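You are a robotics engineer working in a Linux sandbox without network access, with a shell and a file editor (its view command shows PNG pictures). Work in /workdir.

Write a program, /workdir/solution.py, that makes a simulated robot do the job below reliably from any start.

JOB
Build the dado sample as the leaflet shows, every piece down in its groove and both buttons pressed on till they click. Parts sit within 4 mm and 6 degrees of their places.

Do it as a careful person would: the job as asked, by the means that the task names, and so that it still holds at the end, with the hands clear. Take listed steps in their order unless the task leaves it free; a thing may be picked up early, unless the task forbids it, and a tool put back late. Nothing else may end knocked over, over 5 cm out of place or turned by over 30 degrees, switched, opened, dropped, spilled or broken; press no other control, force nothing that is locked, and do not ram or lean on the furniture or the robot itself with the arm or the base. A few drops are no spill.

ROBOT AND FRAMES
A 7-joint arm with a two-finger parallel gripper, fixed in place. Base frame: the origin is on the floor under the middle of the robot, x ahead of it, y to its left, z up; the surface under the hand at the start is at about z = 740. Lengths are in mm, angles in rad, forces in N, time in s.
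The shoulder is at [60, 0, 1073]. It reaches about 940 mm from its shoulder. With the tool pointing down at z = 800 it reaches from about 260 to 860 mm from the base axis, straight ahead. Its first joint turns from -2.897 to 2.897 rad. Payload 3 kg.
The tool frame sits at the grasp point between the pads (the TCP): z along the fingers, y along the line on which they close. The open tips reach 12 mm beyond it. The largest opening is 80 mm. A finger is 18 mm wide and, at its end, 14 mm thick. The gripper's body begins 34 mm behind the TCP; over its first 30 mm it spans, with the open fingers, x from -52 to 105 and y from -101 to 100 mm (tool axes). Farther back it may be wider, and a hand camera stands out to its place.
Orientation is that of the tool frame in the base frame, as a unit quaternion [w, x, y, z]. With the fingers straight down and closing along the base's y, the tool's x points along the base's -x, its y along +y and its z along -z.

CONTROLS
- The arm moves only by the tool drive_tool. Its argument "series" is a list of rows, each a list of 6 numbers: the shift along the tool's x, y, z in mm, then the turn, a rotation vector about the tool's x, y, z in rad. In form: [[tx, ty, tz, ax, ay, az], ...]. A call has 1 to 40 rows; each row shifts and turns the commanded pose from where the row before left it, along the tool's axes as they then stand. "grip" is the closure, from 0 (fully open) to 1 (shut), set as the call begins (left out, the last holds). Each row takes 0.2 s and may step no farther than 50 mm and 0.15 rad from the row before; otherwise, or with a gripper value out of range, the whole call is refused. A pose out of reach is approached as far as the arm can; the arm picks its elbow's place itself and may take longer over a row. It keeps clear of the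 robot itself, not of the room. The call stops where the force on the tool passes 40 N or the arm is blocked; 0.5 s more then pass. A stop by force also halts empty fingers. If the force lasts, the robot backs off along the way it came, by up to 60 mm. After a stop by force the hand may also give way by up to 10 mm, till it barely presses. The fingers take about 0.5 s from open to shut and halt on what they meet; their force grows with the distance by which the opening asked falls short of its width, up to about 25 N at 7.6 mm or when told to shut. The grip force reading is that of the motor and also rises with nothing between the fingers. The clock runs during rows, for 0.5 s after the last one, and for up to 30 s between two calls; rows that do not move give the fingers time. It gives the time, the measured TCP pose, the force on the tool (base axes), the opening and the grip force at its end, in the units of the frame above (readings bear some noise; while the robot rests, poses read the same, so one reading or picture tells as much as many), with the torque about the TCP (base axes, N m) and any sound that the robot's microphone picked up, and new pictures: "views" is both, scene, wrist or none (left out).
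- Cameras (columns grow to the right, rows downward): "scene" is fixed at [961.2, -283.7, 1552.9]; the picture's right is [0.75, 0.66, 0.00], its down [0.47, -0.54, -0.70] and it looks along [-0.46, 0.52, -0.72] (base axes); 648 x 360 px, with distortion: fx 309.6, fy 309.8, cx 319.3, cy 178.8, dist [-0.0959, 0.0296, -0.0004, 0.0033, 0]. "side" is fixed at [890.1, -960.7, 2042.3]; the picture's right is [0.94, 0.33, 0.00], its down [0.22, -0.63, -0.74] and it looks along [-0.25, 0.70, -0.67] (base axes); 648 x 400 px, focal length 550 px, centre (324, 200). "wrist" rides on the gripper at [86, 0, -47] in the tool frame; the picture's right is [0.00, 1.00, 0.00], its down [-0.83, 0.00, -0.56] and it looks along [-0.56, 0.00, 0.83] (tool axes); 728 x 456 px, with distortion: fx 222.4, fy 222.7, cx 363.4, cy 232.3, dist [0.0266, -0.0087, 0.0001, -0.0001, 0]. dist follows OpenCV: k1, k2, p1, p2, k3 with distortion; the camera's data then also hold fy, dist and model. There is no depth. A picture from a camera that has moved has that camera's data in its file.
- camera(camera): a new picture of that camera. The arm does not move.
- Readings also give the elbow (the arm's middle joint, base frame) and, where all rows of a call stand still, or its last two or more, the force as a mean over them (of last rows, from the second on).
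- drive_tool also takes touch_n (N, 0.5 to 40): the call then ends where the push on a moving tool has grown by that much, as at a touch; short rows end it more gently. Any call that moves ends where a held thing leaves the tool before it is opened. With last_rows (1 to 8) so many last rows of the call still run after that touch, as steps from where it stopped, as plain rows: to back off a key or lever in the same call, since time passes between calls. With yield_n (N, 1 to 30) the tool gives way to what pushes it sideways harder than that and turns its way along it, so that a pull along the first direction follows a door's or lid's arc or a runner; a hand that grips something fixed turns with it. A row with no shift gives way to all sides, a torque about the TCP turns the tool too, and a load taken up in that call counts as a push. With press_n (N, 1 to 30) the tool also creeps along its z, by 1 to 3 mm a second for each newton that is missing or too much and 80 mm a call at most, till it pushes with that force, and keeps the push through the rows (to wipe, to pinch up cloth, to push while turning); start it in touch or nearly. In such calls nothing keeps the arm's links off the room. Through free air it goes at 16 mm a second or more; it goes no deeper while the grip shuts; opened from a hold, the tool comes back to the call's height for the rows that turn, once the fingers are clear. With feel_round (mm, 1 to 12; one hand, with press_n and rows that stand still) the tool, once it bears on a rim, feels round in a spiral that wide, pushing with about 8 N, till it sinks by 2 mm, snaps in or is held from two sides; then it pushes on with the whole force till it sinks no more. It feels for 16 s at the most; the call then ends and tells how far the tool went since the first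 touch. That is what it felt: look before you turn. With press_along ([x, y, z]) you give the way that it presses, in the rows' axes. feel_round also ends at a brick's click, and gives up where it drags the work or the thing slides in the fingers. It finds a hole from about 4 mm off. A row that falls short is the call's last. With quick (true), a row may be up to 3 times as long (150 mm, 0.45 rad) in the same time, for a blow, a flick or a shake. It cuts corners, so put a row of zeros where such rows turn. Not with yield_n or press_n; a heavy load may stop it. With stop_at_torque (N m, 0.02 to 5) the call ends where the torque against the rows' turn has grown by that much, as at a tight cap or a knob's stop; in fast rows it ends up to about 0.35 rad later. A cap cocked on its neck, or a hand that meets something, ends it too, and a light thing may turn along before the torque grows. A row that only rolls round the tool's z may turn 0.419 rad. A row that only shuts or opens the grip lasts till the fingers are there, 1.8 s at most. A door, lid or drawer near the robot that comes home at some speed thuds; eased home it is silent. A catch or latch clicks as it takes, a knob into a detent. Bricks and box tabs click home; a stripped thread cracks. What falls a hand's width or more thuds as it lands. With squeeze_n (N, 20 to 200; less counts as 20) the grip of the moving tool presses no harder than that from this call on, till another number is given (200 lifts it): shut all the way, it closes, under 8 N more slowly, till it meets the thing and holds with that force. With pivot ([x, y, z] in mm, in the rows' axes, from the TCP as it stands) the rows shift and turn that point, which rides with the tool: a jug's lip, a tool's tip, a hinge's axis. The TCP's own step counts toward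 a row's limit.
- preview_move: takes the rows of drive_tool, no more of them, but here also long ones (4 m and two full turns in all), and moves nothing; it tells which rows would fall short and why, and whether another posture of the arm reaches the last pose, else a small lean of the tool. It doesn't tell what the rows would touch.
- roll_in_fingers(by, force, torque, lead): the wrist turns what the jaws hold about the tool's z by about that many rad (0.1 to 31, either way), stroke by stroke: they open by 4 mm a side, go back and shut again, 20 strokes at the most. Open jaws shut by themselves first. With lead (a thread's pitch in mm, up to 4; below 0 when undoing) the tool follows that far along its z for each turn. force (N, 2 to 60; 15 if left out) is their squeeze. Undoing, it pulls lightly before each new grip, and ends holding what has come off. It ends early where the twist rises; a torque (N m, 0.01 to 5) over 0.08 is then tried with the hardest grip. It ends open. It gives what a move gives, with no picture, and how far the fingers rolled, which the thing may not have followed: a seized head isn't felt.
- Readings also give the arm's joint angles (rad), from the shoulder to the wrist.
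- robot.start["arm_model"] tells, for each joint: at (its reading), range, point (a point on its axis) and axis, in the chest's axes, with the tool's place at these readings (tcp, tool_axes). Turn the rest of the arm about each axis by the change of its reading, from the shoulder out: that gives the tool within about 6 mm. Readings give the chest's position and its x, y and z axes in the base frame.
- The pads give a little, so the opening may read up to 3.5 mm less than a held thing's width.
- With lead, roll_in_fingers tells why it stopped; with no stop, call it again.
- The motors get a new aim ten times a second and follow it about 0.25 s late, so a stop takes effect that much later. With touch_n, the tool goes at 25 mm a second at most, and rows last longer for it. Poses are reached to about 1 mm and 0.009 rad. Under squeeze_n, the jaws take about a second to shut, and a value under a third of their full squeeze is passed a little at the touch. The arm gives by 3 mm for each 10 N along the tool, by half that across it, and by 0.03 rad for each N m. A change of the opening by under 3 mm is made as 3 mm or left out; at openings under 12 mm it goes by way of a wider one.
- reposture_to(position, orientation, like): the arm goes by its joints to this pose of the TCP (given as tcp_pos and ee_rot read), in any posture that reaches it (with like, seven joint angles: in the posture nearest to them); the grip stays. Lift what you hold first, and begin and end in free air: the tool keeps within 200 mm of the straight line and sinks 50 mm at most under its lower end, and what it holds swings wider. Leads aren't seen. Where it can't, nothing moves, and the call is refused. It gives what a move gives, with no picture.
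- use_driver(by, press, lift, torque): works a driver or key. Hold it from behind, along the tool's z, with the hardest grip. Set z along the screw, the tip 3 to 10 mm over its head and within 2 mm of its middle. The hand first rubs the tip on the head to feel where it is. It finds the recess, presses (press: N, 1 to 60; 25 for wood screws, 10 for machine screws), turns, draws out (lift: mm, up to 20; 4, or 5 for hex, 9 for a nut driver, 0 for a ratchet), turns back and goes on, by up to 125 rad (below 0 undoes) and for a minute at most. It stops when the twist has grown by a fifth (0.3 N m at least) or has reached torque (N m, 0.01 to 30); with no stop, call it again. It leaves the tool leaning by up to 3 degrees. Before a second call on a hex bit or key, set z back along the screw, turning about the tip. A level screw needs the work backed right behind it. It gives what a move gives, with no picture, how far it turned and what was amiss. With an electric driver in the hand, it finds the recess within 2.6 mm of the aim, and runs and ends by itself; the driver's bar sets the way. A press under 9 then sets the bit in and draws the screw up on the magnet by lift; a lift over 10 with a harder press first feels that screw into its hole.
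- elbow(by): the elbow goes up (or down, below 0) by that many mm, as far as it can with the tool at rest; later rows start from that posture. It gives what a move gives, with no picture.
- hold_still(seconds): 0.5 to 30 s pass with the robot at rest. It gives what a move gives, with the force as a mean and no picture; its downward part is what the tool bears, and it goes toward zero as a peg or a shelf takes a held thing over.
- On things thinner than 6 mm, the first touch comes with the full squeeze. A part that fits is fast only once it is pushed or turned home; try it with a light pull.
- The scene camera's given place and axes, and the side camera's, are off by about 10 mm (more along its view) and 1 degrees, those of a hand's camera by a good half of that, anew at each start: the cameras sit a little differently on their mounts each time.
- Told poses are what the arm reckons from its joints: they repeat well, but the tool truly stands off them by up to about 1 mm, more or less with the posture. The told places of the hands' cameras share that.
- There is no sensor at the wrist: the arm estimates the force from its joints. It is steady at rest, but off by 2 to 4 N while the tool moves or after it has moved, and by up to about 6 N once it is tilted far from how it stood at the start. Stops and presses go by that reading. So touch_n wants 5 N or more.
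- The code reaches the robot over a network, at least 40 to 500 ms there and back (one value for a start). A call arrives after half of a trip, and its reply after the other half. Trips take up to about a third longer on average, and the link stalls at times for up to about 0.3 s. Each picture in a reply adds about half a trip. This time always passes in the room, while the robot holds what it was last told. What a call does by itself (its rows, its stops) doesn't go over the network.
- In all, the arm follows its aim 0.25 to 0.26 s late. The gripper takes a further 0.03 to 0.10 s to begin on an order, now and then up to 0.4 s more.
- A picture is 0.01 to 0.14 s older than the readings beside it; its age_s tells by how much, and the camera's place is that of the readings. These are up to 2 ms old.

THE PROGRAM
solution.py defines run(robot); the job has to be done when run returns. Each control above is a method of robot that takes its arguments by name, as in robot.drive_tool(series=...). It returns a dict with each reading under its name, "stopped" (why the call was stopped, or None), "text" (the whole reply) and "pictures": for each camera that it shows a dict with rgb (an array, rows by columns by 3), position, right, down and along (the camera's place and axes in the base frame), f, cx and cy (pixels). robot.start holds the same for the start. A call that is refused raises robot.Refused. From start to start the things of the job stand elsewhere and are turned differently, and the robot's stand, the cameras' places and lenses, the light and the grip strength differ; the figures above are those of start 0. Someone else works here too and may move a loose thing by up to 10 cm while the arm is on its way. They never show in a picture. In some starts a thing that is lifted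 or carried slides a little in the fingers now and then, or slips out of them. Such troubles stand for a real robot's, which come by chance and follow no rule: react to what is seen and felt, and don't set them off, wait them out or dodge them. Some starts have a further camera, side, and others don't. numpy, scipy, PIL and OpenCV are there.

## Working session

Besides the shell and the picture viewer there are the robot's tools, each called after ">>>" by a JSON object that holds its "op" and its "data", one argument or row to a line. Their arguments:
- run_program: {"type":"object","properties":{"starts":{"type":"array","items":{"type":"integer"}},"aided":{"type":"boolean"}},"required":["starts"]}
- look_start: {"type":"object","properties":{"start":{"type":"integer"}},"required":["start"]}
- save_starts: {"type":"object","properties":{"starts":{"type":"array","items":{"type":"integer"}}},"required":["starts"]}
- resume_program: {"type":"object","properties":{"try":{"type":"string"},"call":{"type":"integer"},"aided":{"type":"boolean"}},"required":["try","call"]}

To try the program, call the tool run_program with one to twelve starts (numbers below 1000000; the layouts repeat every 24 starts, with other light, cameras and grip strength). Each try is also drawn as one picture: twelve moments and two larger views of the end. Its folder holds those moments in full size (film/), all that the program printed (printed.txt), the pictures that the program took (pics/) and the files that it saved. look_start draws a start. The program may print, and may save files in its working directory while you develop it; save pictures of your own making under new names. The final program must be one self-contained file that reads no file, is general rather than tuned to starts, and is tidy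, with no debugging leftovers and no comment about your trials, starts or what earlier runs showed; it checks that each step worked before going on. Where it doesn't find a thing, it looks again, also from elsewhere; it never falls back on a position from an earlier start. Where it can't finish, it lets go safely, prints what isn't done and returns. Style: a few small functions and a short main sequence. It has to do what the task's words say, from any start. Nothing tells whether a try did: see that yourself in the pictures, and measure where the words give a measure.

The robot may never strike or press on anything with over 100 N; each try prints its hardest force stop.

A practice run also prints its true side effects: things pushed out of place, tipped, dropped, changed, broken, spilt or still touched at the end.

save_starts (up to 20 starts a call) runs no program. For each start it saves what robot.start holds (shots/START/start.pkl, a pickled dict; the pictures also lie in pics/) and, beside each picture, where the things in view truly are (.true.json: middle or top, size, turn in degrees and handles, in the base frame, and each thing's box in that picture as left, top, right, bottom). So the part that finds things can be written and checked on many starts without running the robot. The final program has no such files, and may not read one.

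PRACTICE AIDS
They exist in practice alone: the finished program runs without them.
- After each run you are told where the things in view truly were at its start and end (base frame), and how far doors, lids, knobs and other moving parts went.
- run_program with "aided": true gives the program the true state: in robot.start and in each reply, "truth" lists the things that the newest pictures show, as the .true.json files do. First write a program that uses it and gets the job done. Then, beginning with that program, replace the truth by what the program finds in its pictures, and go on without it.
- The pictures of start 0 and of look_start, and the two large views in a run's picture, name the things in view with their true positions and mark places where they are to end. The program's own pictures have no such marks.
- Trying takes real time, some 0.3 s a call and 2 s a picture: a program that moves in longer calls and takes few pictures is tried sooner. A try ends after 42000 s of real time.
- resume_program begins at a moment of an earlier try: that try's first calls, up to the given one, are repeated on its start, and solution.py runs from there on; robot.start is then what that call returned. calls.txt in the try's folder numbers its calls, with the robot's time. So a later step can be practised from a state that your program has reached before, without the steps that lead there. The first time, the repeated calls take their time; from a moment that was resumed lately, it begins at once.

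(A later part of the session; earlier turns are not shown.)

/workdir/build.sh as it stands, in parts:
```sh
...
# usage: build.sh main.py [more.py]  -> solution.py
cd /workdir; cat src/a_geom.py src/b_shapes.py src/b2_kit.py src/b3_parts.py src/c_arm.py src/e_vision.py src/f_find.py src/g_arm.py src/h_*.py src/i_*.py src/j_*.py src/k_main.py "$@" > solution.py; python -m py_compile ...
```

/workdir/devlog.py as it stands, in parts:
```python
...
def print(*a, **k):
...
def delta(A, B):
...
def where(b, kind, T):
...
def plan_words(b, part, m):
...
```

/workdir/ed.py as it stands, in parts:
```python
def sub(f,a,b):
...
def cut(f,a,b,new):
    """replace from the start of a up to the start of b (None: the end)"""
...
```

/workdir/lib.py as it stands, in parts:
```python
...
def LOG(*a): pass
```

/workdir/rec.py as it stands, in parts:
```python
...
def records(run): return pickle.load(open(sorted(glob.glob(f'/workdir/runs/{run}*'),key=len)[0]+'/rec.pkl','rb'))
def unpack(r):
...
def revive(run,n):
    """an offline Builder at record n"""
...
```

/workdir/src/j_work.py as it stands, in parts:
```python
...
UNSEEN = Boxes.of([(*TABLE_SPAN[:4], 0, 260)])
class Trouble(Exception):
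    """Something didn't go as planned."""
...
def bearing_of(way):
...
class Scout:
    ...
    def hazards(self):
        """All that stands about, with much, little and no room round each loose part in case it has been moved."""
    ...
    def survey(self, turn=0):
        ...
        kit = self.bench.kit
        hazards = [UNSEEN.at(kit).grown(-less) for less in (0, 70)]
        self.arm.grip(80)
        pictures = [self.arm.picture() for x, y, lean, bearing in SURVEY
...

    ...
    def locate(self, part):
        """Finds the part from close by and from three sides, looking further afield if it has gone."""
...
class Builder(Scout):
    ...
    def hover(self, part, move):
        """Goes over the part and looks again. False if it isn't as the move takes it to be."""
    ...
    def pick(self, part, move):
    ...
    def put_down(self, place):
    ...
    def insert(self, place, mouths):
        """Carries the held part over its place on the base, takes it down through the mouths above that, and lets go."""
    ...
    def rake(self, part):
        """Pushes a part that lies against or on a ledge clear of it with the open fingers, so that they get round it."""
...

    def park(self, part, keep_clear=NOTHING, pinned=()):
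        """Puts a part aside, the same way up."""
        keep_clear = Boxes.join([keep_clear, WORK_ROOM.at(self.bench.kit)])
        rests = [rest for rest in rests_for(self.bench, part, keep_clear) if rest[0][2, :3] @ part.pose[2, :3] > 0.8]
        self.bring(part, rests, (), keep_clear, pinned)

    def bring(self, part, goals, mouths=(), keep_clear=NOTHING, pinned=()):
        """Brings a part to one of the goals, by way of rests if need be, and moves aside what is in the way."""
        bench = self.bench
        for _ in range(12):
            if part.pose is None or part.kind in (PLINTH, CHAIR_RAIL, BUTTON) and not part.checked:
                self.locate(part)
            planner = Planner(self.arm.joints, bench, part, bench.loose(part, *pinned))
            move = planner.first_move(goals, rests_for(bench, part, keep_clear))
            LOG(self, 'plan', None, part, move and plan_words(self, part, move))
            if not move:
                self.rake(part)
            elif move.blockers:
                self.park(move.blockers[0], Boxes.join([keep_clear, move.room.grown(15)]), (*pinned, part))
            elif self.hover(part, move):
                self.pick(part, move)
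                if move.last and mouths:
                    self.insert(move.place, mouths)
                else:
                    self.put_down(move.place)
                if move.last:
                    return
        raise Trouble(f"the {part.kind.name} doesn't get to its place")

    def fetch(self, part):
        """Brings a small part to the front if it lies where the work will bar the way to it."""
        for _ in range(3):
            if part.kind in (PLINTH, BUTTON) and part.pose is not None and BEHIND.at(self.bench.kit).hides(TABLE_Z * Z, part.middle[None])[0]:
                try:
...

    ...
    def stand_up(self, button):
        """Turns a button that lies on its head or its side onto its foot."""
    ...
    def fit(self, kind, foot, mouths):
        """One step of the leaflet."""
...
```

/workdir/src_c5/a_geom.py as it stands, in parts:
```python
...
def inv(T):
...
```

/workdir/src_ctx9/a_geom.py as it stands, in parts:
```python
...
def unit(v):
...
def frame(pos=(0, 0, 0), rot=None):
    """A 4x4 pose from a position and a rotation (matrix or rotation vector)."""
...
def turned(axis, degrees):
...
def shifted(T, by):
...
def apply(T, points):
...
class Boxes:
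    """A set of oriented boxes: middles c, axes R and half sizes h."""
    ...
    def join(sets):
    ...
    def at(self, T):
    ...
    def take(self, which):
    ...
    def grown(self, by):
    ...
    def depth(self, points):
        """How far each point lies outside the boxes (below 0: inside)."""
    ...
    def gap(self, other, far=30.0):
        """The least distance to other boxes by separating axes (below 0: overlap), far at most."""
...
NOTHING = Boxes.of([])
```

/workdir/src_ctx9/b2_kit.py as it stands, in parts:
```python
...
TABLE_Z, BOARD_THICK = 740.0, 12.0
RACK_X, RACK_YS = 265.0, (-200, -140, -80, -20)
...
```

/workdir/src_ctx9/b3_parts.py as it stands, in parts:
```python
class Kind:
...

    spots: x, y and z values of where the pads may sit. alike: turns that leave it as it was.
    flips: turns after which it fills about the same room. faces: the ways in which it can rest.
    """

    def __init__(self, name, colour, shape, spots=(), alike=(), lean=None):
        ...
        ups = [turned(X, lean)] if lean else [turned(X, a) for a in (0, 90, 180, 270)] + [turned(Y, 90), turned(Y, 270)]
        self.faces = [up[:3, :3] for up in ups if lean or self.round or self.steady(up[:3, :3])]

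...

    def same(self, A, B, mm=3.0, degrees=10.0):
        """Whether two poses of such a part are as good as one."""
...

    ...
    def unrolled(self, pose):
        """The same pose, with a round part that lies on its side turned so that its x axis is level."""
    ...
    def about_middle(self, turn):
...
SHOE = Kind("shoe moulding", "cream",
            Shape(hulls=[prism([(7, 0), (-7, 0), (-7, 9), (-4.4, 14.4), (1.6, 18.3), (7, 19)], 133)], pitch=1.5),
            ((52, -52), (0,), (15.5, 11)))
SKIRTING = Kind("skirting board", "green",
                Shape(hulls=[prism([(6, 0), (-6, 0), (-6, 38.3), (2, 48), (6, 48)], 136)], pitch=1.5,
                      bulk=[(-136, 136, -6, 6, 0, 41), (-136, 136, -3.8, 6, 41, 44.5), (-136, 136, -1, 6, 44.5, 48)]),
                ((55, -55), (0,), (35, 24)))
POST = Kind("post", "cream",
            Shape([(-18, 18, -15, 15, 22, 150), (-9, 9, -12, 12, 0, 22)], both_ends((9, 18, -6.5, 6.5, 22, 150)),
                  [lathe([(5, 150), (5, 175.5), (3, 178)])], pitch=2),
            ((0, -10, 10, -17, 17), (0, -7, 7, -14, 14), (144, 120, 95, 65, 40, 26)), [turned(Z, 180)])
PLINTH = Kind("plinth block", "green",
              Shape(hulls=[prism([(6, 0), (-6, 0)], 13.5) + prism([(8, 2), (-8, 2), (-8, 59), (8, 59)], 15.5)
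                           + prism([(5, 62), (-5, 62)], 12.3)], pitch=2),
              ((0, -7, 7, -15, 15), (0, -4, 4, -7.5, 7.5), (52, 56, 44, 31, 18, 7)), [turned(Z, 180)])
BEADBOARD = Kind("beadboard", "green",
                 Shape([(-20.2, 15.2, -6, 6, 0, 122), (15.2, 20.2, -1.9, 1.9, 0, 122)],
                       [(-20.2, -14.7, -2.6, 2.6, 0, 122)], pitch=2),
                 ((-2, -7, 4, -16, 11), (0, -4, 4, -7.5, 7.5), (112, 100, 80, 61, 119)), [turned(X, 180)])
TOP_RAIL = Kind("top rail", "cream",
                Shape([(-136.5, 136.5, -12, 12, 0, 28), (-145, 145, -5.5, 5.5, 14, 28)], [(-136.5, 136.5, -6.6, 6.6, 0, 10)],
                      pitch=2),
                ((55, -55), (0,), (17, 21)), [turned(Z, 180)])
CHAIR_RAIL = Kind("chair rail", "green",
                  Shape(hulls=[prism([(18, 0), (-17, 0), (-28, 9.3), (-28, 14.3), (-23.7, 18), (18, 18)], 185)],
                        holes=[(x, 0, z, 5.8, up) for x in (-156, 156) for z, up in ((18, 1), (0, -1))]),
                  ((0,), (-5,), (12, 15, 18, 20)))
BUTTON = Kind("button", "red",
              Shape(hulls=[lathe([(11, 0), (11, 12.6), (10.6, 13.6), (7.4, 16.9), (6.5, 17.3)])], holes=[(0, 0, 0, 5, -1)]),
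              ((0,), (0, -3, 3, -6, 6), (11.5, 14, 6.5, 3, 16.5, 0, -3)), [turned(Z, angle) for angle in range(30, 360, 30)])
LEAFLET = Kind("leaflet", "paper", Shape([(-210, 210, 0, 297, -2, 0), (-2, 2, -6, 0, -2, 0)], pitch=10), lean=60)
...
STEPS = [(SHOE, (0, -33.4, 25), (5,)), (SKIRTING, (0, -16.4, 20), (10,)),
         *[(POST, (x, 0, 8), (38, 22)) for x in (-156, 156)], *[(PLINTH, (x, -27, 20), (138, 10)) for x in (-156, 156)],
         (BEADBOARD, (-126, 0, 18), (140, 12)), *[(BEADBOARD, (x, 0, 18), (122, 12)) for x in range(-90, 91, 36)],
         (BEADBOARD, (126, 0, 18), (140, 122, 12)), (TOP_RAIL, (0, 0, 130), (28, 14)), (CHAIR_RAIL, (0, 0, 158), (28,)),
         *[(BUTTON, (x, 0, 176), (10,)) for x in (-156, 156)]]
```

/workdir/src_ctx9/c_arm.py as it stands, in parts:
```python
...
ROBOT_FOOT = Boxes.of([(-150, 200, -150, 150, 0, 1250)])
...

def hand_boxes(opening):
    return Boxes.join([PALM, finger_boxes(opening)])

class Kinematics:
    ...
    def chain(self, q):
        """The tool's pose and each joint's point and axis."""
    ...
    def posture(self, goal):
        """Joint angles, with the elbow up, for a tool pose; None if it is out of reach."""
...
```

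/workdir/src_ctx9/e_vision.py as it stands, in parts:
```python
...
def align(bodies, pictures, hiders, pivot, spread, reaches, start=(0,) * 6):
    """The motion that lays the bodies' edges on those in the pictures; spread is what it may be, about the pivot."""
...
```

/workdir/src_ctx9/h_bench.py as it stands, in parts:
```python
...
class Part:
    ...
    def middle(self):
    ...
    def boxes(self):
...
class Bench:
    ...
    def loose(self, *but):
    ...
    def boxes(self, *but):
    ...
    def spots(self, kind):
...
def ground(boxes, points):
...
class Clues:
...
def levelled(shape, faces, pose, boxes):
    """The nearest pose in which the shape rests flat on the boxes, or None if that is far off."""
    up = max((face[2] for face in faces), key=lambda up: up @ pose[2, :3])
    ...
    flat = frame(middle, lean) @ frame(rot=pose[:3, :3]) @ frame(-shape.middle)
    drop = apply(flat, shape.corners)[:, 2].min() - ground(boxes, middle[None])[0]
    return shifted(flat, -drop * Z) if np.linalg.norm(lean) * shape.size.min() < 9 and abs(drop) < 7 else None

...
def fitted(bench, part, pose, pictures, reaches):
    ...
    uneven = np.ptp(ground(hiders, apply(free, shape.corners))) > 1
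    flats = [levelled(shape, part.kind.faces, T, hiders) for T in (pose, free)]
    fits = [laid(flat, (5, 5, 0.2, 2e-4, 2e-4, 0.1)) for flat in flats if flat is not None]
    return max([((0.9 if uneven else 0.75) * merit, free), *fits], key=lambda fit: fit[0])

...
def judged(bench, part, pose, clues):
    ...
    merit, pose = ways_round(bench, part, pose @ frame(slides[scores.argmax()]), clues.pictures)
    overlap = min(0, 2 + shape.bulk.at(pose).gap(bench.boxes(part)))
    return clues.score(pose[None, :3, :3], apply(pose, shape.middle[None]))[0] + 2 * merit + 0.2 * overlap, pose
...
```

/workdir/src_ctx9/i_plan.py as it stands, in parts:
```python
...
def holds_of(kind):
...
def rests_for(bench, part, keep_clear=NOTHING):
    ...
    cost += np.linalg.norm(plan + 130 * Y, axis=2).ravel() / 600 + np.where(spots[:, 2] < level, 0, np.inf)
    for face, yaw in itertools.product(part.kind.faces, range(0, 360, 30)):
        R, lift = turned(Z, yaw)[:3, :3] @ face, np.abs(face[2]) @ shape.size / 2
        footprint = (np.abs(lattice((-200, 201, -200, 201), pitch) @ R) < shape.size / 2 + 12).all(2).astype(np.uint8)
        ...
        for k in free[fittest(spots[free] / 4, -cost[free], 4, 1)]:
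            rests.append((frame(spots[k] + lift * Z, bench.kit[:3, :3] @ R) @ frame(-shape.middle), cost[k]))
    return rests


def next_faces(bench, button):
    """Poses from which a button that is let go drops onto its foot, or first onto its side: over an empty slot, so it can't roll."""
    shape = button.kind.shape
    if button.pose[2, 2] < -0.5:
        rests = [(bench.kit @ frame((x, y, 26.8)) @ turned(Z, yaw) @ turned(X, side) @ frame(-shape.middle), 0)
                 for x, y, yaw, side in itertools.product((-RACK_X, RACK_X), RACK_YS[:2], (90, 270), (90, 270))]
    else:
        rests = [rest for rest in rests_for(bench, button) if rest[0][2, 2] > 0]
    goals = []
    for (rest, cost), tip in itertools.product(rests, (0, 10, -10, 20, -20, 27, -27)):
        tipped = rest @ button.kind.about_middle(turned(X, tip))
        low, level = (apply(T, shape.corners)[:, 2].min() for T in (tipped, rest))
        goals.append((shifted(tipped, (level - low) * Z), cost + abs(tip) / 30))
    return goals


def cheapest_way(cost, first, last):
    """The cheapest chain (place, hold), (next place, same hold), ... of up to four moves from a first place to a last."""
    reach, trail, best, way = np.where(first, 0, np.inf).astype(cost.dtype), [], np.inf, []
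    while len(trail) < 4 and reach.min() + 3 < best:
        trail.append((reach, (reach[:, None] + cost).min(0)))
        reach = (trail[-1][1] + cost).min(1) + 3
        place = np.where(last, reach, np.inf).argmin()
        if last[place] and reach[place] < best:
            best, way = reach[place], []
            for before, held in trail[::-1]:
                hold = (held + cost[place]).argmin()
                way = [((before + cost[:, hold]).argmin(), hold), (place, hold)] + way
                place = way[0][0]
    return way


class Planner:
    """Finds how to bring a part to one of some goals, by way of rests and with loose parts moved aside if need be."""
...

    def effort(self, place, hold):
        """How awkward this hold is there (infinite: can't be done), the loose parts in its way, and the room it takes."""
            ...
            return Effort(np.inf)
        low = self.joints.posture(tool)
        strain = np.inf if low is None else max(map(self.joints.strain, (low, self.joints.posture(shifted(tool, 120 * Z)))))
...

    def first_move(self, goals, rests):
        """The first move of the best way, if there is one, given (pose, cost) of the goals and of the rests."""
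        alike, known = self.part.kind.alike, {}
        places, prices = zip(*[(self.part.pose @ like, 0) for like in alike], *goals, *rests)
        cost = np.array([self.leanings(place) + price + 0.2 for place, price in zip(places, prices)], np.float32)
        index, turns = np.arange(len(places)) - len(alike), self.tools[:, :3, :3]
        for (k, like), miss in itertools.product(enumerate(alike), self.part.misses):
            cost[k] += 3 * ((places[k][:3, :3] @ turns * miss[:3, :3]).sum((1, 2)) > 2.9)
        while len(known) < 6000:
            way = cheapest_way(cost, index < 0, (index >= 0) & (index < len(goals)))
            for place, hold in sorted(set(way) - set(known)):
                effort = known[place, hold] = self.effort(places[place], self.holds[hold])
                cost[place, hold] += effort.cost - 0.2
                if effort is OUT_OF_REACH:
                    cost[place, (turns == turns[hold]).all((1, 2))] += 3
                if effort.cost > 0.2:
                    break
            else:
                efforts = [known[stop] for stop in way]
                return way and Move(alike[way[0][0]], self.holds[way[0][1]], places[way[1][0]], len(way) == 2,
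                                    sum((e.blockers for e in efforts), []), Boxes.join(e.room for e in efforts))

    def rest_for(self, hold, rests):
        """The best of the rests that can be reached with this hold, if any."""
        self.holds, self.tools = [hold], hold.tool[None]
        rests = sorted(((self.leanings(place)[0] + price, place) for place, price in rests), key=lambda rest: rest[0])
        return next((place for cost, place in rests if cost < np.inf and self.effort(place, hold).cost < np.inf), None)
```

```bash
cd /workdir; python - <<'EOF'
from ed import *
cut('i_plan.py','def cheapest_way','class Planner','''def cheapest_way(cost, first, last):
    """The cost of the cheapest chain (place, hold), (next place, same hold), ... from a first place to a last, and the chain."""
    reach, trail, best, way = np.where(first, 0, np.inf).astype(cost.dtype), [], np.inf, []
    while len(trail) < 4 and reach.min() < best:
        trail.append((reach, (reach[:, None] + cost).min(0)))
        reach = (trail[-1][1] + cost).min(1)
        place = np.where(last, reach, np.inf).argmin()
        if last[place] and reach[place] < best:
            best, way = reach[place], []
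            for before, held in trail[::-1]:
                hold = (held + cost[place]).argmin()
                way = [((before + cost[:, hold]).argmin(), hold), (place, hold)] + way
                place = way[0][0]
    return best, way


''')
cut('i_plan.py','    def effort(self','        low = self.joints.posture(tool)','''    def hand_at(self, place, hold):
        """The hand's boxes, or None if it would touch what can't be moved."""
        hand = hand_boxes(hold.width + 2 * FINGER_GAPS[-1]).at(place @ hold.tool)
        return hand if hand.gap(self.fixed, 2) > 1.2 and hand.gap(ROBOT_FOOT) > 25 else None

    def effort(self, place, hold):
        """How awkward this hold is there (infinite: can't be done), the loose parts in its way, and the room it takes."""
        tool, hand = place @ hold.tool, self.hand_at(place, hold)
        if not hand:
            return Effort(np.inf)
''')
cut('i_plan.py','    def first_move','    def rest_for','''    def first_move(self, goals, rests):
        """The first move of the best way, if there is one, given (pose, cost) of the goals and of the rests."""
        alike, turns = self.part.kind.alike, self.tools[:, :3, :3]
        places, prices = zip(*[(self.part.pose @ like, 0) for like in alike], *goals, *rests)
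        cost = np.array([self.leanings(place) + price + 1.7 for place, price in zip(places, prices)], np.float32)
        for k, miss in itertools.product(range(len(alike)), self.part.misses):
            cost[k] += 3 * ((places[k][:3, :3] @ turns * miss[:3, :3]).sum((1, 2)) > 2.9)
        index, known, failures, best = np.arange(len(places)) - len(alike), {}, np.zeros(len(places)), (np.inf, [])
        while len(known) < 8000:
            least, way = cheapest_way(cost, index < 0, (index >= 0) & (index < len(goals)))
            if best[0] <= least + 0.01 + len(known) / 1000:
                break
            for place, hold in sorted(set(way) - set(known)):
                effort = known[place, hold] = self.effort(places[place], self.holds[hold])
                cost[place, hold] += effort.cost - 0.2
                cost[place] += 3 * (effort is OUT_OF_REACH) * (turns == turns[hold]).all((1, 2))
                if effort.cost == np.inf:
                    failures[place] += 1
                    if failures[place] == 40:
                        cost[place, [k for k in np.flatnonzero(cost[place] < np.inf) if not self.hand_at(places[place], self.holds[k])]] = np.inf
                    break
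            else:
                best = min(best, (sum(cost[stop] for stop in way), way))
        way, efforts = best[1], [known[stop] for stop in best[1]]
        return way and Move(alike[way[0][0]], self.holds[way[0][1]], places[way[1][0]], len(way) == 2,
                            sum((e.blockers for e in efforts), []), Boxes.join(e.room for e in efforts))

''')
sub('c_arm.py','''def hand_boxes(opening):''','''@functools.lru_cache
def hand_boxes(opening):''')
EOF
cat > t51.py <<'EOF'
from rec import *
for run,n,g in (('029_start1',56,(-156,-27,20)),('029_start20',105,(0,0,130))):
    B,part,p=revive(run,n);b=B.bench;J=B.arm.joints
    if n==105: part=[q for q in b.parts if q.kind is TOP_RAIL][0]
    pl=Planner(J,b,part,b.loose(part));t0=time.time();N=[0];e=pl.effort
    def ee(*a): N[0]+=1;return e(*a)
    pl.effort=ee
    m=pl.first_move([(b.kit@frame(g)@l,0) for l in part.kind.alike],rests_for(b,part))
    print(run,m and plan_words(B,part,m),N,time.time()-t0)
EOF
OMP_NUM_THREADS=1 python t51.py
```

```text
029_start1 lean 0/0 gap 6.4/1.9 at [ 0. 10. 31.] w31 VIA @(60,-132,8) tilt 90 yaw -0 [3036] 16.315083265304565
029_start20 lean 0/0 gap -0.6/6.0 at [55.  0. 24.] w24 @(0,0,144) tilt 0 yaw 180 BLOCKED by chai [50] 0.5933773517608643
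```

```bash
cd /workdir; python - <<'EOF'
from ed import *
sub('h_bench.py','''    overlap = min(0, 2 + shape.bulk.at(pose).gap(bench.boxes(part)))''','''    overlap = min(0, 2 + 6 * part.kind.round + shape.bulk.at(pose).gap(bench.boxes(part)))''')
sub('h_bench.py','''    """The nearest pose in which the shape rests flat on the boxes, or None if that is far off."""''','''    """The nearest pose in which the shape rests flat on the boxes or down in a rack, or None if that is far off."""''')
sub('h_bench.py','''    drop = apply(flat, shape.corners)[:, 2].min() - ground(boxes, middle[None])[0]
''','''    floor = ground(boxes, middle[None])[0]
    drop = min(apply(flat, shape.corners)[:, 2].min() - (floor, min(floor, TABLE_Z + BOARD_THICK)), key=abs)
''')
cut('i_plan.py','def next_faces','def cheapest_way','''def next_faces(bench, button):
    """Poses that take a button on towards its foot: onto its side over an empty slot, where it can't roll, and from there upright."""
    shape, goals = button.kind.shape, []
    if button.pose[2, 2] < -0.2:
        rests = [(bench.kit @ frame((x, y, 26.8)) @ turned(Z, yaw) @ turned(X, side) @ frame(-shape.middle), 0)
                 for x, y, yaw, side in itertools.product((-RACK_X, RACK_X), RACK_YS[:2], (90, 270), (90, 270))]
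    else:
        rests = [rest for rest in rests_for(bench, button) if rest[0][2, 2] > 0]
    for (rest, cost), tip in itertools.product(rests, (0, 10, -10, 20, -20, 27, -27)):
        tipped = rest @ button.kind.about_middle(turned(X, tip))
        low, level = (apply(T, shape.corners)[:, 2].min() for T in (tipped, rest))
        if tipped[2, 2] > button.pose[2, 2] + 0.25:
            goals.append((shifted(tipped, (level - low) * Z), cost + abs(tip) / 30))
    return goals


''')
sub('j_work.py','''        hazards = [UNSEEN.at(kit).grown(-less) for less in (0, 70)]
''','''        hazards = [UNSEEN.at(kit).grown(-less) for less in (0, 70)] + self.hazards() * bool(self.bench.parts)
''')
sub('b3_parts.py','''((55, -55), (0,), (17, 21))''','''((55, -55, 85, -85), (0,), (17, 21))''')
sub('b3_parts.py','''((55, -55), (0,), (35, 24))''','''((55, -55, 85, -85), (0,), (35, 24))''')
sub('b3_parts.py','''((52, -52), (0,), (15.5, 11))''','''((52, -52, 80, -80), (0,), (15.5, 11))''')
EOF
cat > t52.py <<'EOF'
from rec import *
for run,n in (('029_start11',163),('029_start13',114),('029_start17',109)):
    R=records(run);P=[unpack(R[k])[0] for k in range(n-2,n+1)];p,b,part=unpack(R[n])
    t0=time.time();sure,pose=search(b,part,P,np.zeros((0,3)),1);print(run,sure,delta(part.pose,pose),where(type('B',(),dict(bench=b)),part.kind,pose))
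    part.pose=None;sp=b.spots(BUTTON);sp=sp[np.linalg.norm((sp-apply(pose,BUTTON.shape.middle))[:,:2],axis=1)<170]
    sure,pose=search(b,part,P,sp,3);print('   blind',sure,where(type('B',(),dict(bench=b)),part.kind,pose))
for run,n in (('029_start21',74),('029_start11',72)):
    R=records(run);p,b,part=unpack(R[n]);q=unpack(R[n-1])[1].parts[R[n]['part']].pose
    m,pose=fitted(b,part,q,[p],(6,4,3,2,1.5));print(m,delta(q,pose))
EOF
OMP_NUM_THREADS=1 python t52.py
```

```text
029_start11 1.9270335402381096 [0.0 -0.0 0.0|-2 -1 -5] @(-265,-200,28) tilt 119 yaw 93
   blind 1.9809850994820237 @(-263,-198,21) tilt 95 yaw 58
029_start13 1.9871692130679324 [0.0 -0.0 0.0|1 0 -27] @(-264,-200,28) tilt 120 yaw 94
   blind 1.3912791540454228 @(-266,-203,14) tilt 80 yaw -58
029_start17 2.1460031271408315 [0.0 0.0 -0.0|-0 -0 3] @(264,-140,28) tilt 118 yaw -91
   blind 1.8236594491861742 @(263,-142,11) tilt 90 yaw 177
0.5429992548211239 [4.3 -0.3 -3.3|-0 -9 -6]
0.5707179881111516 [-0.5 -0.7 -0.3|-2 -4 6]
```

```bash
cd /workdir; python - <<'EOF'
from ed import *
sub('h_bench.py','''    overlap = min(0, 2 + 6 * part.kind.round + shape.bulk.at(pose).gap(bench.boxes(part)))
    return clues.score(pose[None, :3, :3], apply(pose, shape.middle[None]))[0] + 2 * merit + 0.2 * overlap, pose''','''    others = bench.boxes(part)
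    gap = others.depth(apply(pose, shape.corners)).min() if part.kind.round else shape.bulk.at(pose).gap(others)
    return clues.score(pose[None, :3, :3], apply(pose, shape.middle[None]))[0] + 2 * merit + 0.2 * min(0, 2 + gap), pose''')
EOF
cat > t53.py <<'EOF'
from rec import *
for run in sorted(glob.glob('runs/029*'))+sorted(glob.glob('runs/025*')):
  run=run[5:];R=records(run);out=[]
  for n,r in enumerate(R):
    if r['tag']!='hover' or r['parts'][r['part']][0]!='beadboard': continue
    p,b,part=unpack(r);q=R[n-1]['parts'][r['part']][1]
    if min(np.linalg.norm(apply(b.kit,(x,y,0))-q[:3,3]) for x in (-265,265) for y in RACK_YS)>.1: continue
    sh,h=part.kind.shape,b.boxes(part)
    def laid(pose,spread):
        pose=align([(sh,pose)],[p],h,frame(apply(pose,sh.middle)),spread,(6,4,3,2,1.5))@pose
        e=inv(q)@pose;return '%.2f(%.1f %.1f %.1f)'%(shown(sh,pose,[p],h),*(apply(e,(0,0,115))-(0,0,115)))
    out.append(laid(q,(5,5,5,.1,.1,.1))+' '+laid(q,(5,5,.2,2e-4,2e-4,.1)))
  print(run,' | '.join(out[:4]))
EOF
OMP_NUM_THREADS=1 python t52.py; OMP_NUM_THREADS=1 python t53.py
```

```text
029_start11 1.9270335402381096 [0.0 -0.0 0.0|-2 -1 -5] @(-265,-200,28) tilt 119 yaw 93
   blind 1.2158879626170793 @(-263,-198,21) tilt 95 yaw 58
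029_start13 1.9871692130679324 [0.0 -0.0 0.0|1 0 -27] @(-264,-200,28) tilt 120 yaw 94
   blind 0.8388532671177124 @(-294,-83,27) tilt 85 yaw 88
029_start17 2.1460031271408315 [0.0 0.0 -0.0|-0 -0 3] @(264,-140,28) tilt 118 yaw -91
   blind 0.7461582699172766 @(263,-142,11) tilt 90 yaw 177
0.5429992548211239 [4.3 -0.3 -3.3|-0 -9 -6]
0.5707179881111516 [-0.5 -0.7 -0.3|-2 -4 6]
029_start1 0.56(-0.4 -0.4 -0.8) 0.55(-0.5 0.2 -0.0)
029_start11 0.68(0.0 1.2 -0.4) 0.62(0.1 0.9 -0.1) | 0.67(0.0 1.1 -0.5) 0.61(0.1 0.6 -0.1) | 0.56(-0.3 -0.6 -0.5) 0.54(-0.5 -0.2 -0.0) | 0.48(0.7 0.6 -0.9) 0.45(-0.3 0.6 -0.0)
029_start13 0.50(-0.4 -0.0 0.1) 0.49(-0.4 -0.1 -0.0) | 0.66(0.2 1.6 -0.8) 0.59(0.3 0.9 -0.1) | 0.65(0.2 1.1 -0.3) 0.62(0.2 0.9 -0.1) | 0.53(0.0 1.0 -0.5) 0.52(-0.2 1.0 -0.0)
029_start17 0.52(-0.6 -1.4 -1.3) 0.47(-0.7 -0.4 -0.1) | 0.60(0.3 1.4 -1.0) 0.50(0.2 0.6 -0.1) | 0.60(1.3 0.5 -1.7) 0.59(-0.0 0.4 -0.0) | 0.61(-0.5 -0.2 -0.5) 0.60(-0.1 -0.1 -0.0)
029_start20 0.51(-0.4 -0.8 -1.1) 0.48(-0.6 0.1 -0.0) | 0.64(0.3 1.7 -1.2) 0.53(0.3 0.7 -0.1) | 0.43(1.9 0.4 -3.7) 0.35(0.6 0.3 -0.0) | 0.66(0.2 -0.1 0.6) 0.66(-0.2 -0.1 0.0)
029_start21 0.45(-0.3 -1.0 -1.0) 0.42(-0.4 -0.2 -0.0) | 0.59(0.1 1.4 -1.0) 0.47(0.1 0.5 -0.1) | 0.61(2.2 0.0 -2.7) 0.56(0.5 -0.1 -0.0) | 0.52(0.3 -0.4 0.6) 0.52(-0.2 -0.4 0.0)
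029_start6 0.55(-0.6 -0.7 -0.8) 0.52(-0.6 -0.1 -0.1) | 0.63(0.1 1.2 -0.4) 0.57(0.2 0.9 -0.1) | 0.61(0.8 -0.0 -1.5) 0.59(0.0 0.1 -0.0) | 0.47(0.1 -0.1 0.5) 0.46(-0.3 -0.1 0.0)
029_start9 0.49(-0.2 -0.8 -0.7) 0.46(-0.4 -0.3 -0.0)
025_start0 0.54(-0.2 -0.7 -0.9) 0.48(-0.3 -0.0 -0.1) | 0.65(0.1 1.0 -0.4) 0.57(0.1 0.7 -0.1) | 0.47(0.4 0.4 -0.5) 0.45(-0.0 0.3 -0.0) | 0.52(-0.0 0.1 0.5) 0.49(-0.4 0.1 0.0)
025_start12 0.44(-0.2 -1.2 -1.1) 0.40(-0.4 -0.3 -0.0) | 0.59(0.1 2.0 -1.1) 0.47(0.1 0.9 -0.1) | 0.56(2.3 0.3 -2.5) 0.53(0.2 0.5 -0.0) | 0.49(1.4 -0.0 1.5) 0.45(-0.1 -0.0 0.0)
025_start14 0.47(-0.2 -0.6 -0.5) 0.45(-0.3 -0.3 -0.0) | 0.66(0.2 0.9 -0.5) 0.58(0.3 0.4 -0.1) | 0.50(-0.1 0.3 -0.0) 0.50(-0.2 0.3 -0.0) | 0.55(-0.5 -0.0 -0.0) 0.55(-0.4 -0.0 0.0)
025_start15 0.53(-0.1 -0.6 -0.6) 0.50(-0.3 -0.2 -0.0) | 0.66(0.4 1.1 -0.7) 0.59(0.4 0.6 -0.1) | 0.63(0.1 0.7 -0.5) 0.58(0.2 0.4 -0.1)
025_start16 
025_start18 0.50(-0.5 -0.7 -0.6) 0.48(-0.6 -0.1 -0.0) | 0.63(0.2 1.2 -0.5) 0.56(0.2 0.8 -0.1) | 0.59(0.3 0.0 -0.4) 0.59(0.1 0.0 -0.0) | 0.49(0.2 -0.3 0.5) 0.49(-0.3 -0.3 0.0)
025_start19 0.48(-1.2 0.5 -0.4) 0.46(-0.8 0.5 -0.0) | 0.66(0.4 0.3 -0.7) 0.61(-0.3 0.3 -0.0) | 0.67(-0.1 1.1 -1.1) 0.56(-0.2 0.2 -0.1) | 0.57(-0.9 -0.6 -0.7) 0.54(-0.9 -0.1 -0.0)
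025_start7 0.60(-0.1 1.3 -0.9) 0.48(-0.2 0.8 -0.1)
```

```bash
cd /workdir; python - <<'EOF'
from ed import *
sub('h_bench.py','''    flats = [levelled(shape, part.kind.faces, T, hiders) for T in (pose, free)]''','''    flats = [levelled(shape, part.kind.faces + part.kind.ends, T, hiders) for T in (pose, free)]''')
sub('h_bench.py','''    return max([((0.9 if uneven else 0.75) * merit, free), *fits], key=lambda fit: fit[0])''','''    trust = 0.5 if len(pictures) == 1 else 0.9 if uneven else 0.75
    return max([(trust * merit, free), *fits], key=lambda fit: fit[0])''')
sub('b3_parts.py','''faces: the ways in which it can rest.
''','''faces: the ways in which it comes to rest.
    ends: the ways in which it only just stands.
''')
cut('b3_parts.py','        self.faces = [up','    def same','''        self.faces = [up[:3, :3] for up in ups if lean or self.round or self.footing(up) > 1 / 12]
        self.ends = [up[:3, :3] for up in ups if self.long and 1 / 25 < self.footing(up) <= 1 / 12]

    def footing(self, turn):
        """The angle by which the part, put down turned like this, may be tipped before it falls over."""
        corners = apply(turn, self.shape.corners - self.shape.middle)
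        foot = corners[corners[:, 2] < corners[:, 2].min() + 0.1, :2]
        margin = min(*foot.max(0), *-foot.min(0))
        return (margin > 3.5) * margin / corners[:, 2].max()

''')
sub('i_plan.py','''    for face, yaw in itertools.product(part.kind.faces, range(0, 360, 30)):
''','''    for face, yaw in itertools.product(part.kind.faces + part.kind.ends, range(0, 360, 30)):
''')
sub('i_plan.py','''@ frame(-shape.middle), cost[k]))
    return rests''','''@ frame(-shape.middle), cost[k] + 6 * (lift > 100)))
    return rests''')
cut('j_work.py','    def park(self','    def fetch','''    def park(self, part, keep_clear=NOTHING, pinned=()):
        """Puts a part aside, the same way up, and outside the room before the base if it can. False if there is no way."""
        rests = [(rest, cost + extra) for room, extra in ((WORK_ROOM.at(self.bench.kit), 0), (NOTHING, 8))
                 for rest, cost in rests_for(self.bench, part, Boxes.join([keep_clear, room])) if rest[2, :3] @ part.pose[2, :3] > 0.8]
        return self.bring(part, rests, (), keep_clear, pinned)

    def bring(self, part, goals, mouths=(), keep_clear=NOTHING, pinned=()):
        """Brings a part to one of the goals, by way of rests if need be, and moves aside what is in the way, but for the pinned."""
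        bench, stuck = self.bench, []
        for _ in range(14):
            if part.pose is None or part.kind in (PLINTH, CHAIR_RAIL, BUTTON) and not part.checked:
                self.locate(part)
            planner = Planner(self.arm.joints, bench, part, bench.loose(part, *pinned, *stuck))
            move = planner.first_move(goals, rests_for(bench, part, keep_clear))
            LOG(self, 'plan', None, part, move and plan_words(self, part, move))
            if not move and pinned:
                return False
            if not move:
                self.rake(part)
            elif move.blockers:
                if not self.park(move.blockers[0], Boxes.join([keep_clear, move.room.grown(15)]), (*pinned, part)):
                    stuck.append(move.blockers[0])
            elif self.hover(part, move):
                self.pick(part, move)
                if move.last and mouths:
                    self.insert(move.place, mouths)
                else:
                    self.put_down(move.place)
                if move.last:
                    return True
        raise Trouble(f"the {part.kind.name} doesn't get to its place")

''')
EOF
python - <<'EOF'
from lib import *
for k in (SHOE,SKIRTING,TOP_RAIL,CHAIR_RAIL,POST,PLINTH,BEADBOARD,LEAFLET): print(k.name,len(k.faces),len(k.ends),len(holds_of(k)) if k is not LEAFLET else 0)
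EOF
cat > t48.py <<'EOF'
# random drops / moves: can the planner get the part home?
from t46 import *
from scipy.optimize import linprog
def settle(b,p,R,c,obs,need=-1.5):
    sh=p.kind.shape
    pts=(np.array(list(itertools.product(*[np.linspace(-.5,.5,int(s/4)+2)*s for s in sh.size]))))@R.T
    pts=pts[pts[:,2]<pts[:,2].min()+.1];h=ground(obs,pts+c)
    if h.max()>790: return None
    r=linprog([1,0,0],A_ub=-np.c_[np.ones(len(h)),pts[:,:2]],b_ub=-h,bounds=[(None,None),(-.6,.6),(-.6,.6)])
    n=unit(np.r_[-r.x[1:],1]);tilt=frame(rot=np.cross(Z,n))[:3,:3]
    T=frame(c+Z*r.x[0]-n*pts[0,2],tilt@R)@frame(-sh.middle)
    if n[2]>.87 and sh.bulk.at(T).gap(obs)>need: return T
def dropped(b,p,rng,centre):
    obs=b.boxes(p)
    for _ in range(200):
        faces=p.kind.faces
        if p.kind in (BEADBOARD,POST,PLINTH): faces=[f for f in faces if abs(f[2,1])>.9 or p.kind is POST and abs(f[2,0])>.9]
        yaw=bearing_of(p.pose[:3,0])+rng.normal(0,8) if p.kind.long else rng.uniform(0,360)
        R=turned(Z,yaw)[:3,:3]@faces[rng.integers(len(faces))]
        c=centre*(1,1,0)+rng.normal(0,15 if p.kind.long else 45,3)*(1,1,0)
        if apply(inv(b.kit),c)[1]<-300: continue
        T=settle(b,p,R,c,obs)
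        if T is not None: return T
def moved(b,p,rng,centre):
    obs=b.boxes(p)
    if p.kind is BEADBOARD and 0: return None
    for _ in range(200):
        a=rng.uniform(0,6.28);c=centre*(1,1,0)+rng.uniform(50,100)*np.array([np.cos(a),np.sin(a),0])
        if apply(inv(b.kit),c)[1]<-300 or abs(apply(inv(b.kit),c)[0])>590: continue
        T=settle(b,p,p.pose[:3,:3],c,obs)
        if T is not None and T[2,:3]@p.pose[2,:3]>.999 and apply(T,p.kind.shape.corners)[:,2].min()<753 and p.kind.shape.bulk.at(T).gap(obs.take(obs.c[:,2]>753))>5: return T
if __name__=='__main__':
  for seed in range(int(sys.argv[1]),int(sys.argv[2])):
    rng=np.random.default_rng(seed);s=int(rng.integers(24));n=int(rng.choice([0,1,2,3,4,4,5,5,6,8,10,12,13,14,15,16,17]))
    try: K,b,J=stage(s,n)
    except ValueError: continue
    kind,g,mouths=STEPS[n];goal=K@frame(g)
    p=min((p for p in b.loose() if p.kind is kind),key=lambda p:np.linalg.norm(p.middle-goal[:3,3]),default=None)
    if p is None: continue
    how=moved if seed%3==0 else dropped
    T=how(b,p,rng,p.middle)
    if T is None: continue
    p.pose=kind.unrolled(T);D=Dry(b,J);t0=time.time();desc='%s %s %s up %s r %.0f'%(how.__name__[:2],kind.name[:5],apply(inv(K),p.middle).round(),T[2,:3].round(1),np.linalg.norm((p.middle-J.points[1])[:2]))
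    try:
        if kind is BUTTON: D.stand_up(p)
        D.bring(p,[(goal@l,0) for l in kind.alike],mouths)
    except Trouble as e: D.out.append(str(e))
    print(seed,'s%d n%d'%(s,n),desc,'|'.join(D.out),round(time.time()-t0),flush=True)
EOF
export OMP_NUM_THREADS=1; (nohup python t48.py 0 100 > o1.txt 2>&1 &) ; (nohup python t48.py 100 200 > o2.txt 2>&1 &); sleep 560; wc -l o1.txt o2.txt
```

```text
shoe moulding 2 2 96
skirting board 3 2 64
top rail 4 0 88
chair rail 3 2 88
post 5 0 1716
plinth block 6 0 3526
beadboard 5 0 1963
leaflet 1 0 0
   99 o1.txt
  100 o2.txt
  199 total
```

```bash
cd /workdir; sleep 20; cat o1.txt o2.txt | awk '{k=$3" "$4; n[k]++; if (/NONE|doesn/) f[k]++} END {for (k in n) print k, f[k]+0"/"n[k]}' | sort | tr '\n' ';'; echo; cat o1.txt o2.txt | grep -E "NONE|doesn|Error" | sed -E 's/ +/ /g; s/\. / /g; s/NONE.*\|/NONE/' | cut -c1-125
```

```text
n0 dr 2/7;n0 mo 1/3;n1 dr 5/8;n1 mo 2/3;n10 dr 1/9;n10 mo 0/2;n12 dr 0/9;n12 mo 0/5;n13 dr 0/6;n13 mo 0/4;n14 dr 8/9;n14 mo 2/5;n15 dr 3/12;n15 mo 1/4;n16 dr 4/9;n16 mo 0/3;n17 dr 5/13;n17 mo 1/4;n2 dr 0/8;n2 mo 0/4;n3 dr 2/3;n3 mo 0/3;n4 dr 3/13;n4 mo 0/5;n5 dr 5/10;n5 mo 1/8;n6 dr 2/8;n6 mo 0/4;n8 dr 1/9;n8 mo 0/9;
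4 s17 n17 dr butto [201 126 0.] up [ 1 0 -0.] r 905 NONE 2
5 s16 n14 dr top r [ -8 -167 12.] up [-0 1 -0.] r 462 NONE 0
7 s22 n10 dr beadb [324 -53 23.] up [-0 -1 0.] r 819 NONE 1
8 s17 n4 dr plint [-460 57 3.] up [-0.1 1 -0.1] r 825 NONE 1
17 s17 n15 dr chair [ 28 -262 9.] up [-0 -0 -1.] r 481 NONE 0
20 s21 n4 dr plint [-309 -295 -3.] up [0 1 0.] r 413 NONE 1
31 s13 n16 dr butto [-388 -39 11.] up [ 0 -1 0.] r 632 NONE 3
35 s2 n4 dr plint [-387 -129 14.] up [-0.4 -0.9 0 ] r 596 NONE 1
46 s12 n16 dr butto [-309 -292 1.] up [-1 0 0.] r 397 NONE 4
50 s18 n14 dr top r [ -32 -181 12.] up [-0 -1 0.] r 547 NONE 0
53 s18 n0 dr shoe [ 5 -129 7.] up [-0 -1 0.] r 602 NONE 0
61 s10 n5 dr plint [180 108 -3.] up [0 1 0.] r 748 NONE 2
64 s12 n17 dr butto [ 152 -100 11.] up [-0 1 -0.] r 680 NONE 4
67 s18 n5 dr plint [ 141 -117 14.] up [ 0.4 -0.9 -0 ] r 642 NONE 1
68 s11 n6 dr beadb [-242 50 13.] up [-0.4 0.9 -0.1] r 681 NONE 1
70 s15 n5 dr plint [427 33 8.] up [ 0 1 -0.] r 902 NONE 1
74 s4 n16 dr butto [-298 -281 0.] up [ 1 0 -0.] r 467 NONE 3
76 s13 n14 dr top r [ -6 -167 12.] up [-0 1 -0.] r 484 NONE 0
77 s1 n14 dr top r [ -24 -194 12.] up [-0 -1 0.] r 434 NONE 0
82 s17 n17 dr butto [88 78 0.] up [0 1 0.] r 822 NONE 1
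85 s17 n0 dr shoe [ 1 -146 22.] up [ 0.1 -0.9 -0.4] r 583 NONE 0
88 s12 n3 dr post [361 -33 38.] up [-1 0 -0.1] r 859 NONE 0
98 s8 n17 dr butto [197 -74 11.] up [-0 -1 0.] r 796 NONE 1
106 s13 n17 dr butto [543 -35 1.] up [0 1 0.] r 918 NONE 1
108 s0 n15 mo chair [ 2 -299 -2.] up [-0 -0 1.] r 345 NONE 0
109 s13 n8 dr beadb [-327 -157 13.] up [-0.3 0.9 -0 ] r 501 NONE 1
110 s14 n16 dr butto [-406 -116 11.] up [0 1 0.] r 548 NONE 3
113 s6 n1 dr skirt [ -34 -107 18.] up [ 0 -0.9 0.3] r 524 NONE 0
122 s20 n15 dr chair [ 59 -252 12.] up [ 0 -0.1 -1 ] r 377 NONE 0
124 s21 n14 dr top r [ 13 -182 14.] up [-0 -0 -1.] r 525 NONE 0
129 s13 n5 mo plint [389 90 20.] up [ 0 -0 1.] r 902 NONE 1
139 s10 n5 dr plint [203 92 -3.] up [ 0 -1 -0.] r 737 NONE 1
143 s22 n5 dr plint [ 525 -214 -3.] up [0 1 0.] r 866 NONE 1
144 s7 n14 mo top r [ -23 -200 14.] up [-0 0 1.] r 492 NONE 3
146 s21 n14 dr top r [ 14 -184 12.] up [-0 -1 0.] r 524 NONE 0
147 s1 n17 mo butto [251 112 -3.] up [0 0 1.] r 801 NONE 4
149 s7 n1 dr skirt [ 16 -86 19.] up [-0 1 -0.] r 597 NONE 0
150 s12 n0 mo shoe [ -54 -157 9.] up [ 0 -0 1.] r 542 NONE 2
152 s16 n3 dr post [314 160 7.] up [ 1 0 -0.] r 870 NONE 0
159 s21 n14 mo top r [ -51 -127 14.] up [-0 0 1.] r 562 NONE 0
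162 s12 n1 mo skirt [ -12 -153 24.] up [ 0 -0 1.] r 559 NONE 2
167 s18 n1 dr skirt [ 16 -89 19.] up [-0 -1 0.] r 643 NONE 0
170 s19 n14 dr top r [ 14 -140 20.] up [ 0 1 -0.2] r 541 NONE 0
171 s19 n1 mo skirt [ -32 -154 24.] up [0 0 1.] r 523 NONE 2
173 s19 n1 dr skirt [ -5 -126 13.] up [ 0 1 -0.3] r 552 NONE 0
181 s16 n14 dr top r [ -20 -204 25.] up [ 0.1 -0.9 -0.3] r 425 NONE 0
188 s10 n1 dr skirt [ 8 -91 19.] up [-0 -1 0.] r 538 NONE 0
193 s15 n6 dr beadb [-224 -42 19.] up [-0.5 0.9 -0 ] r 705 NONE 1
196 s6 n15 dr chair [ -77 -300 19.] up [ 0 -1 -0.1] r 328 NONE 0
```

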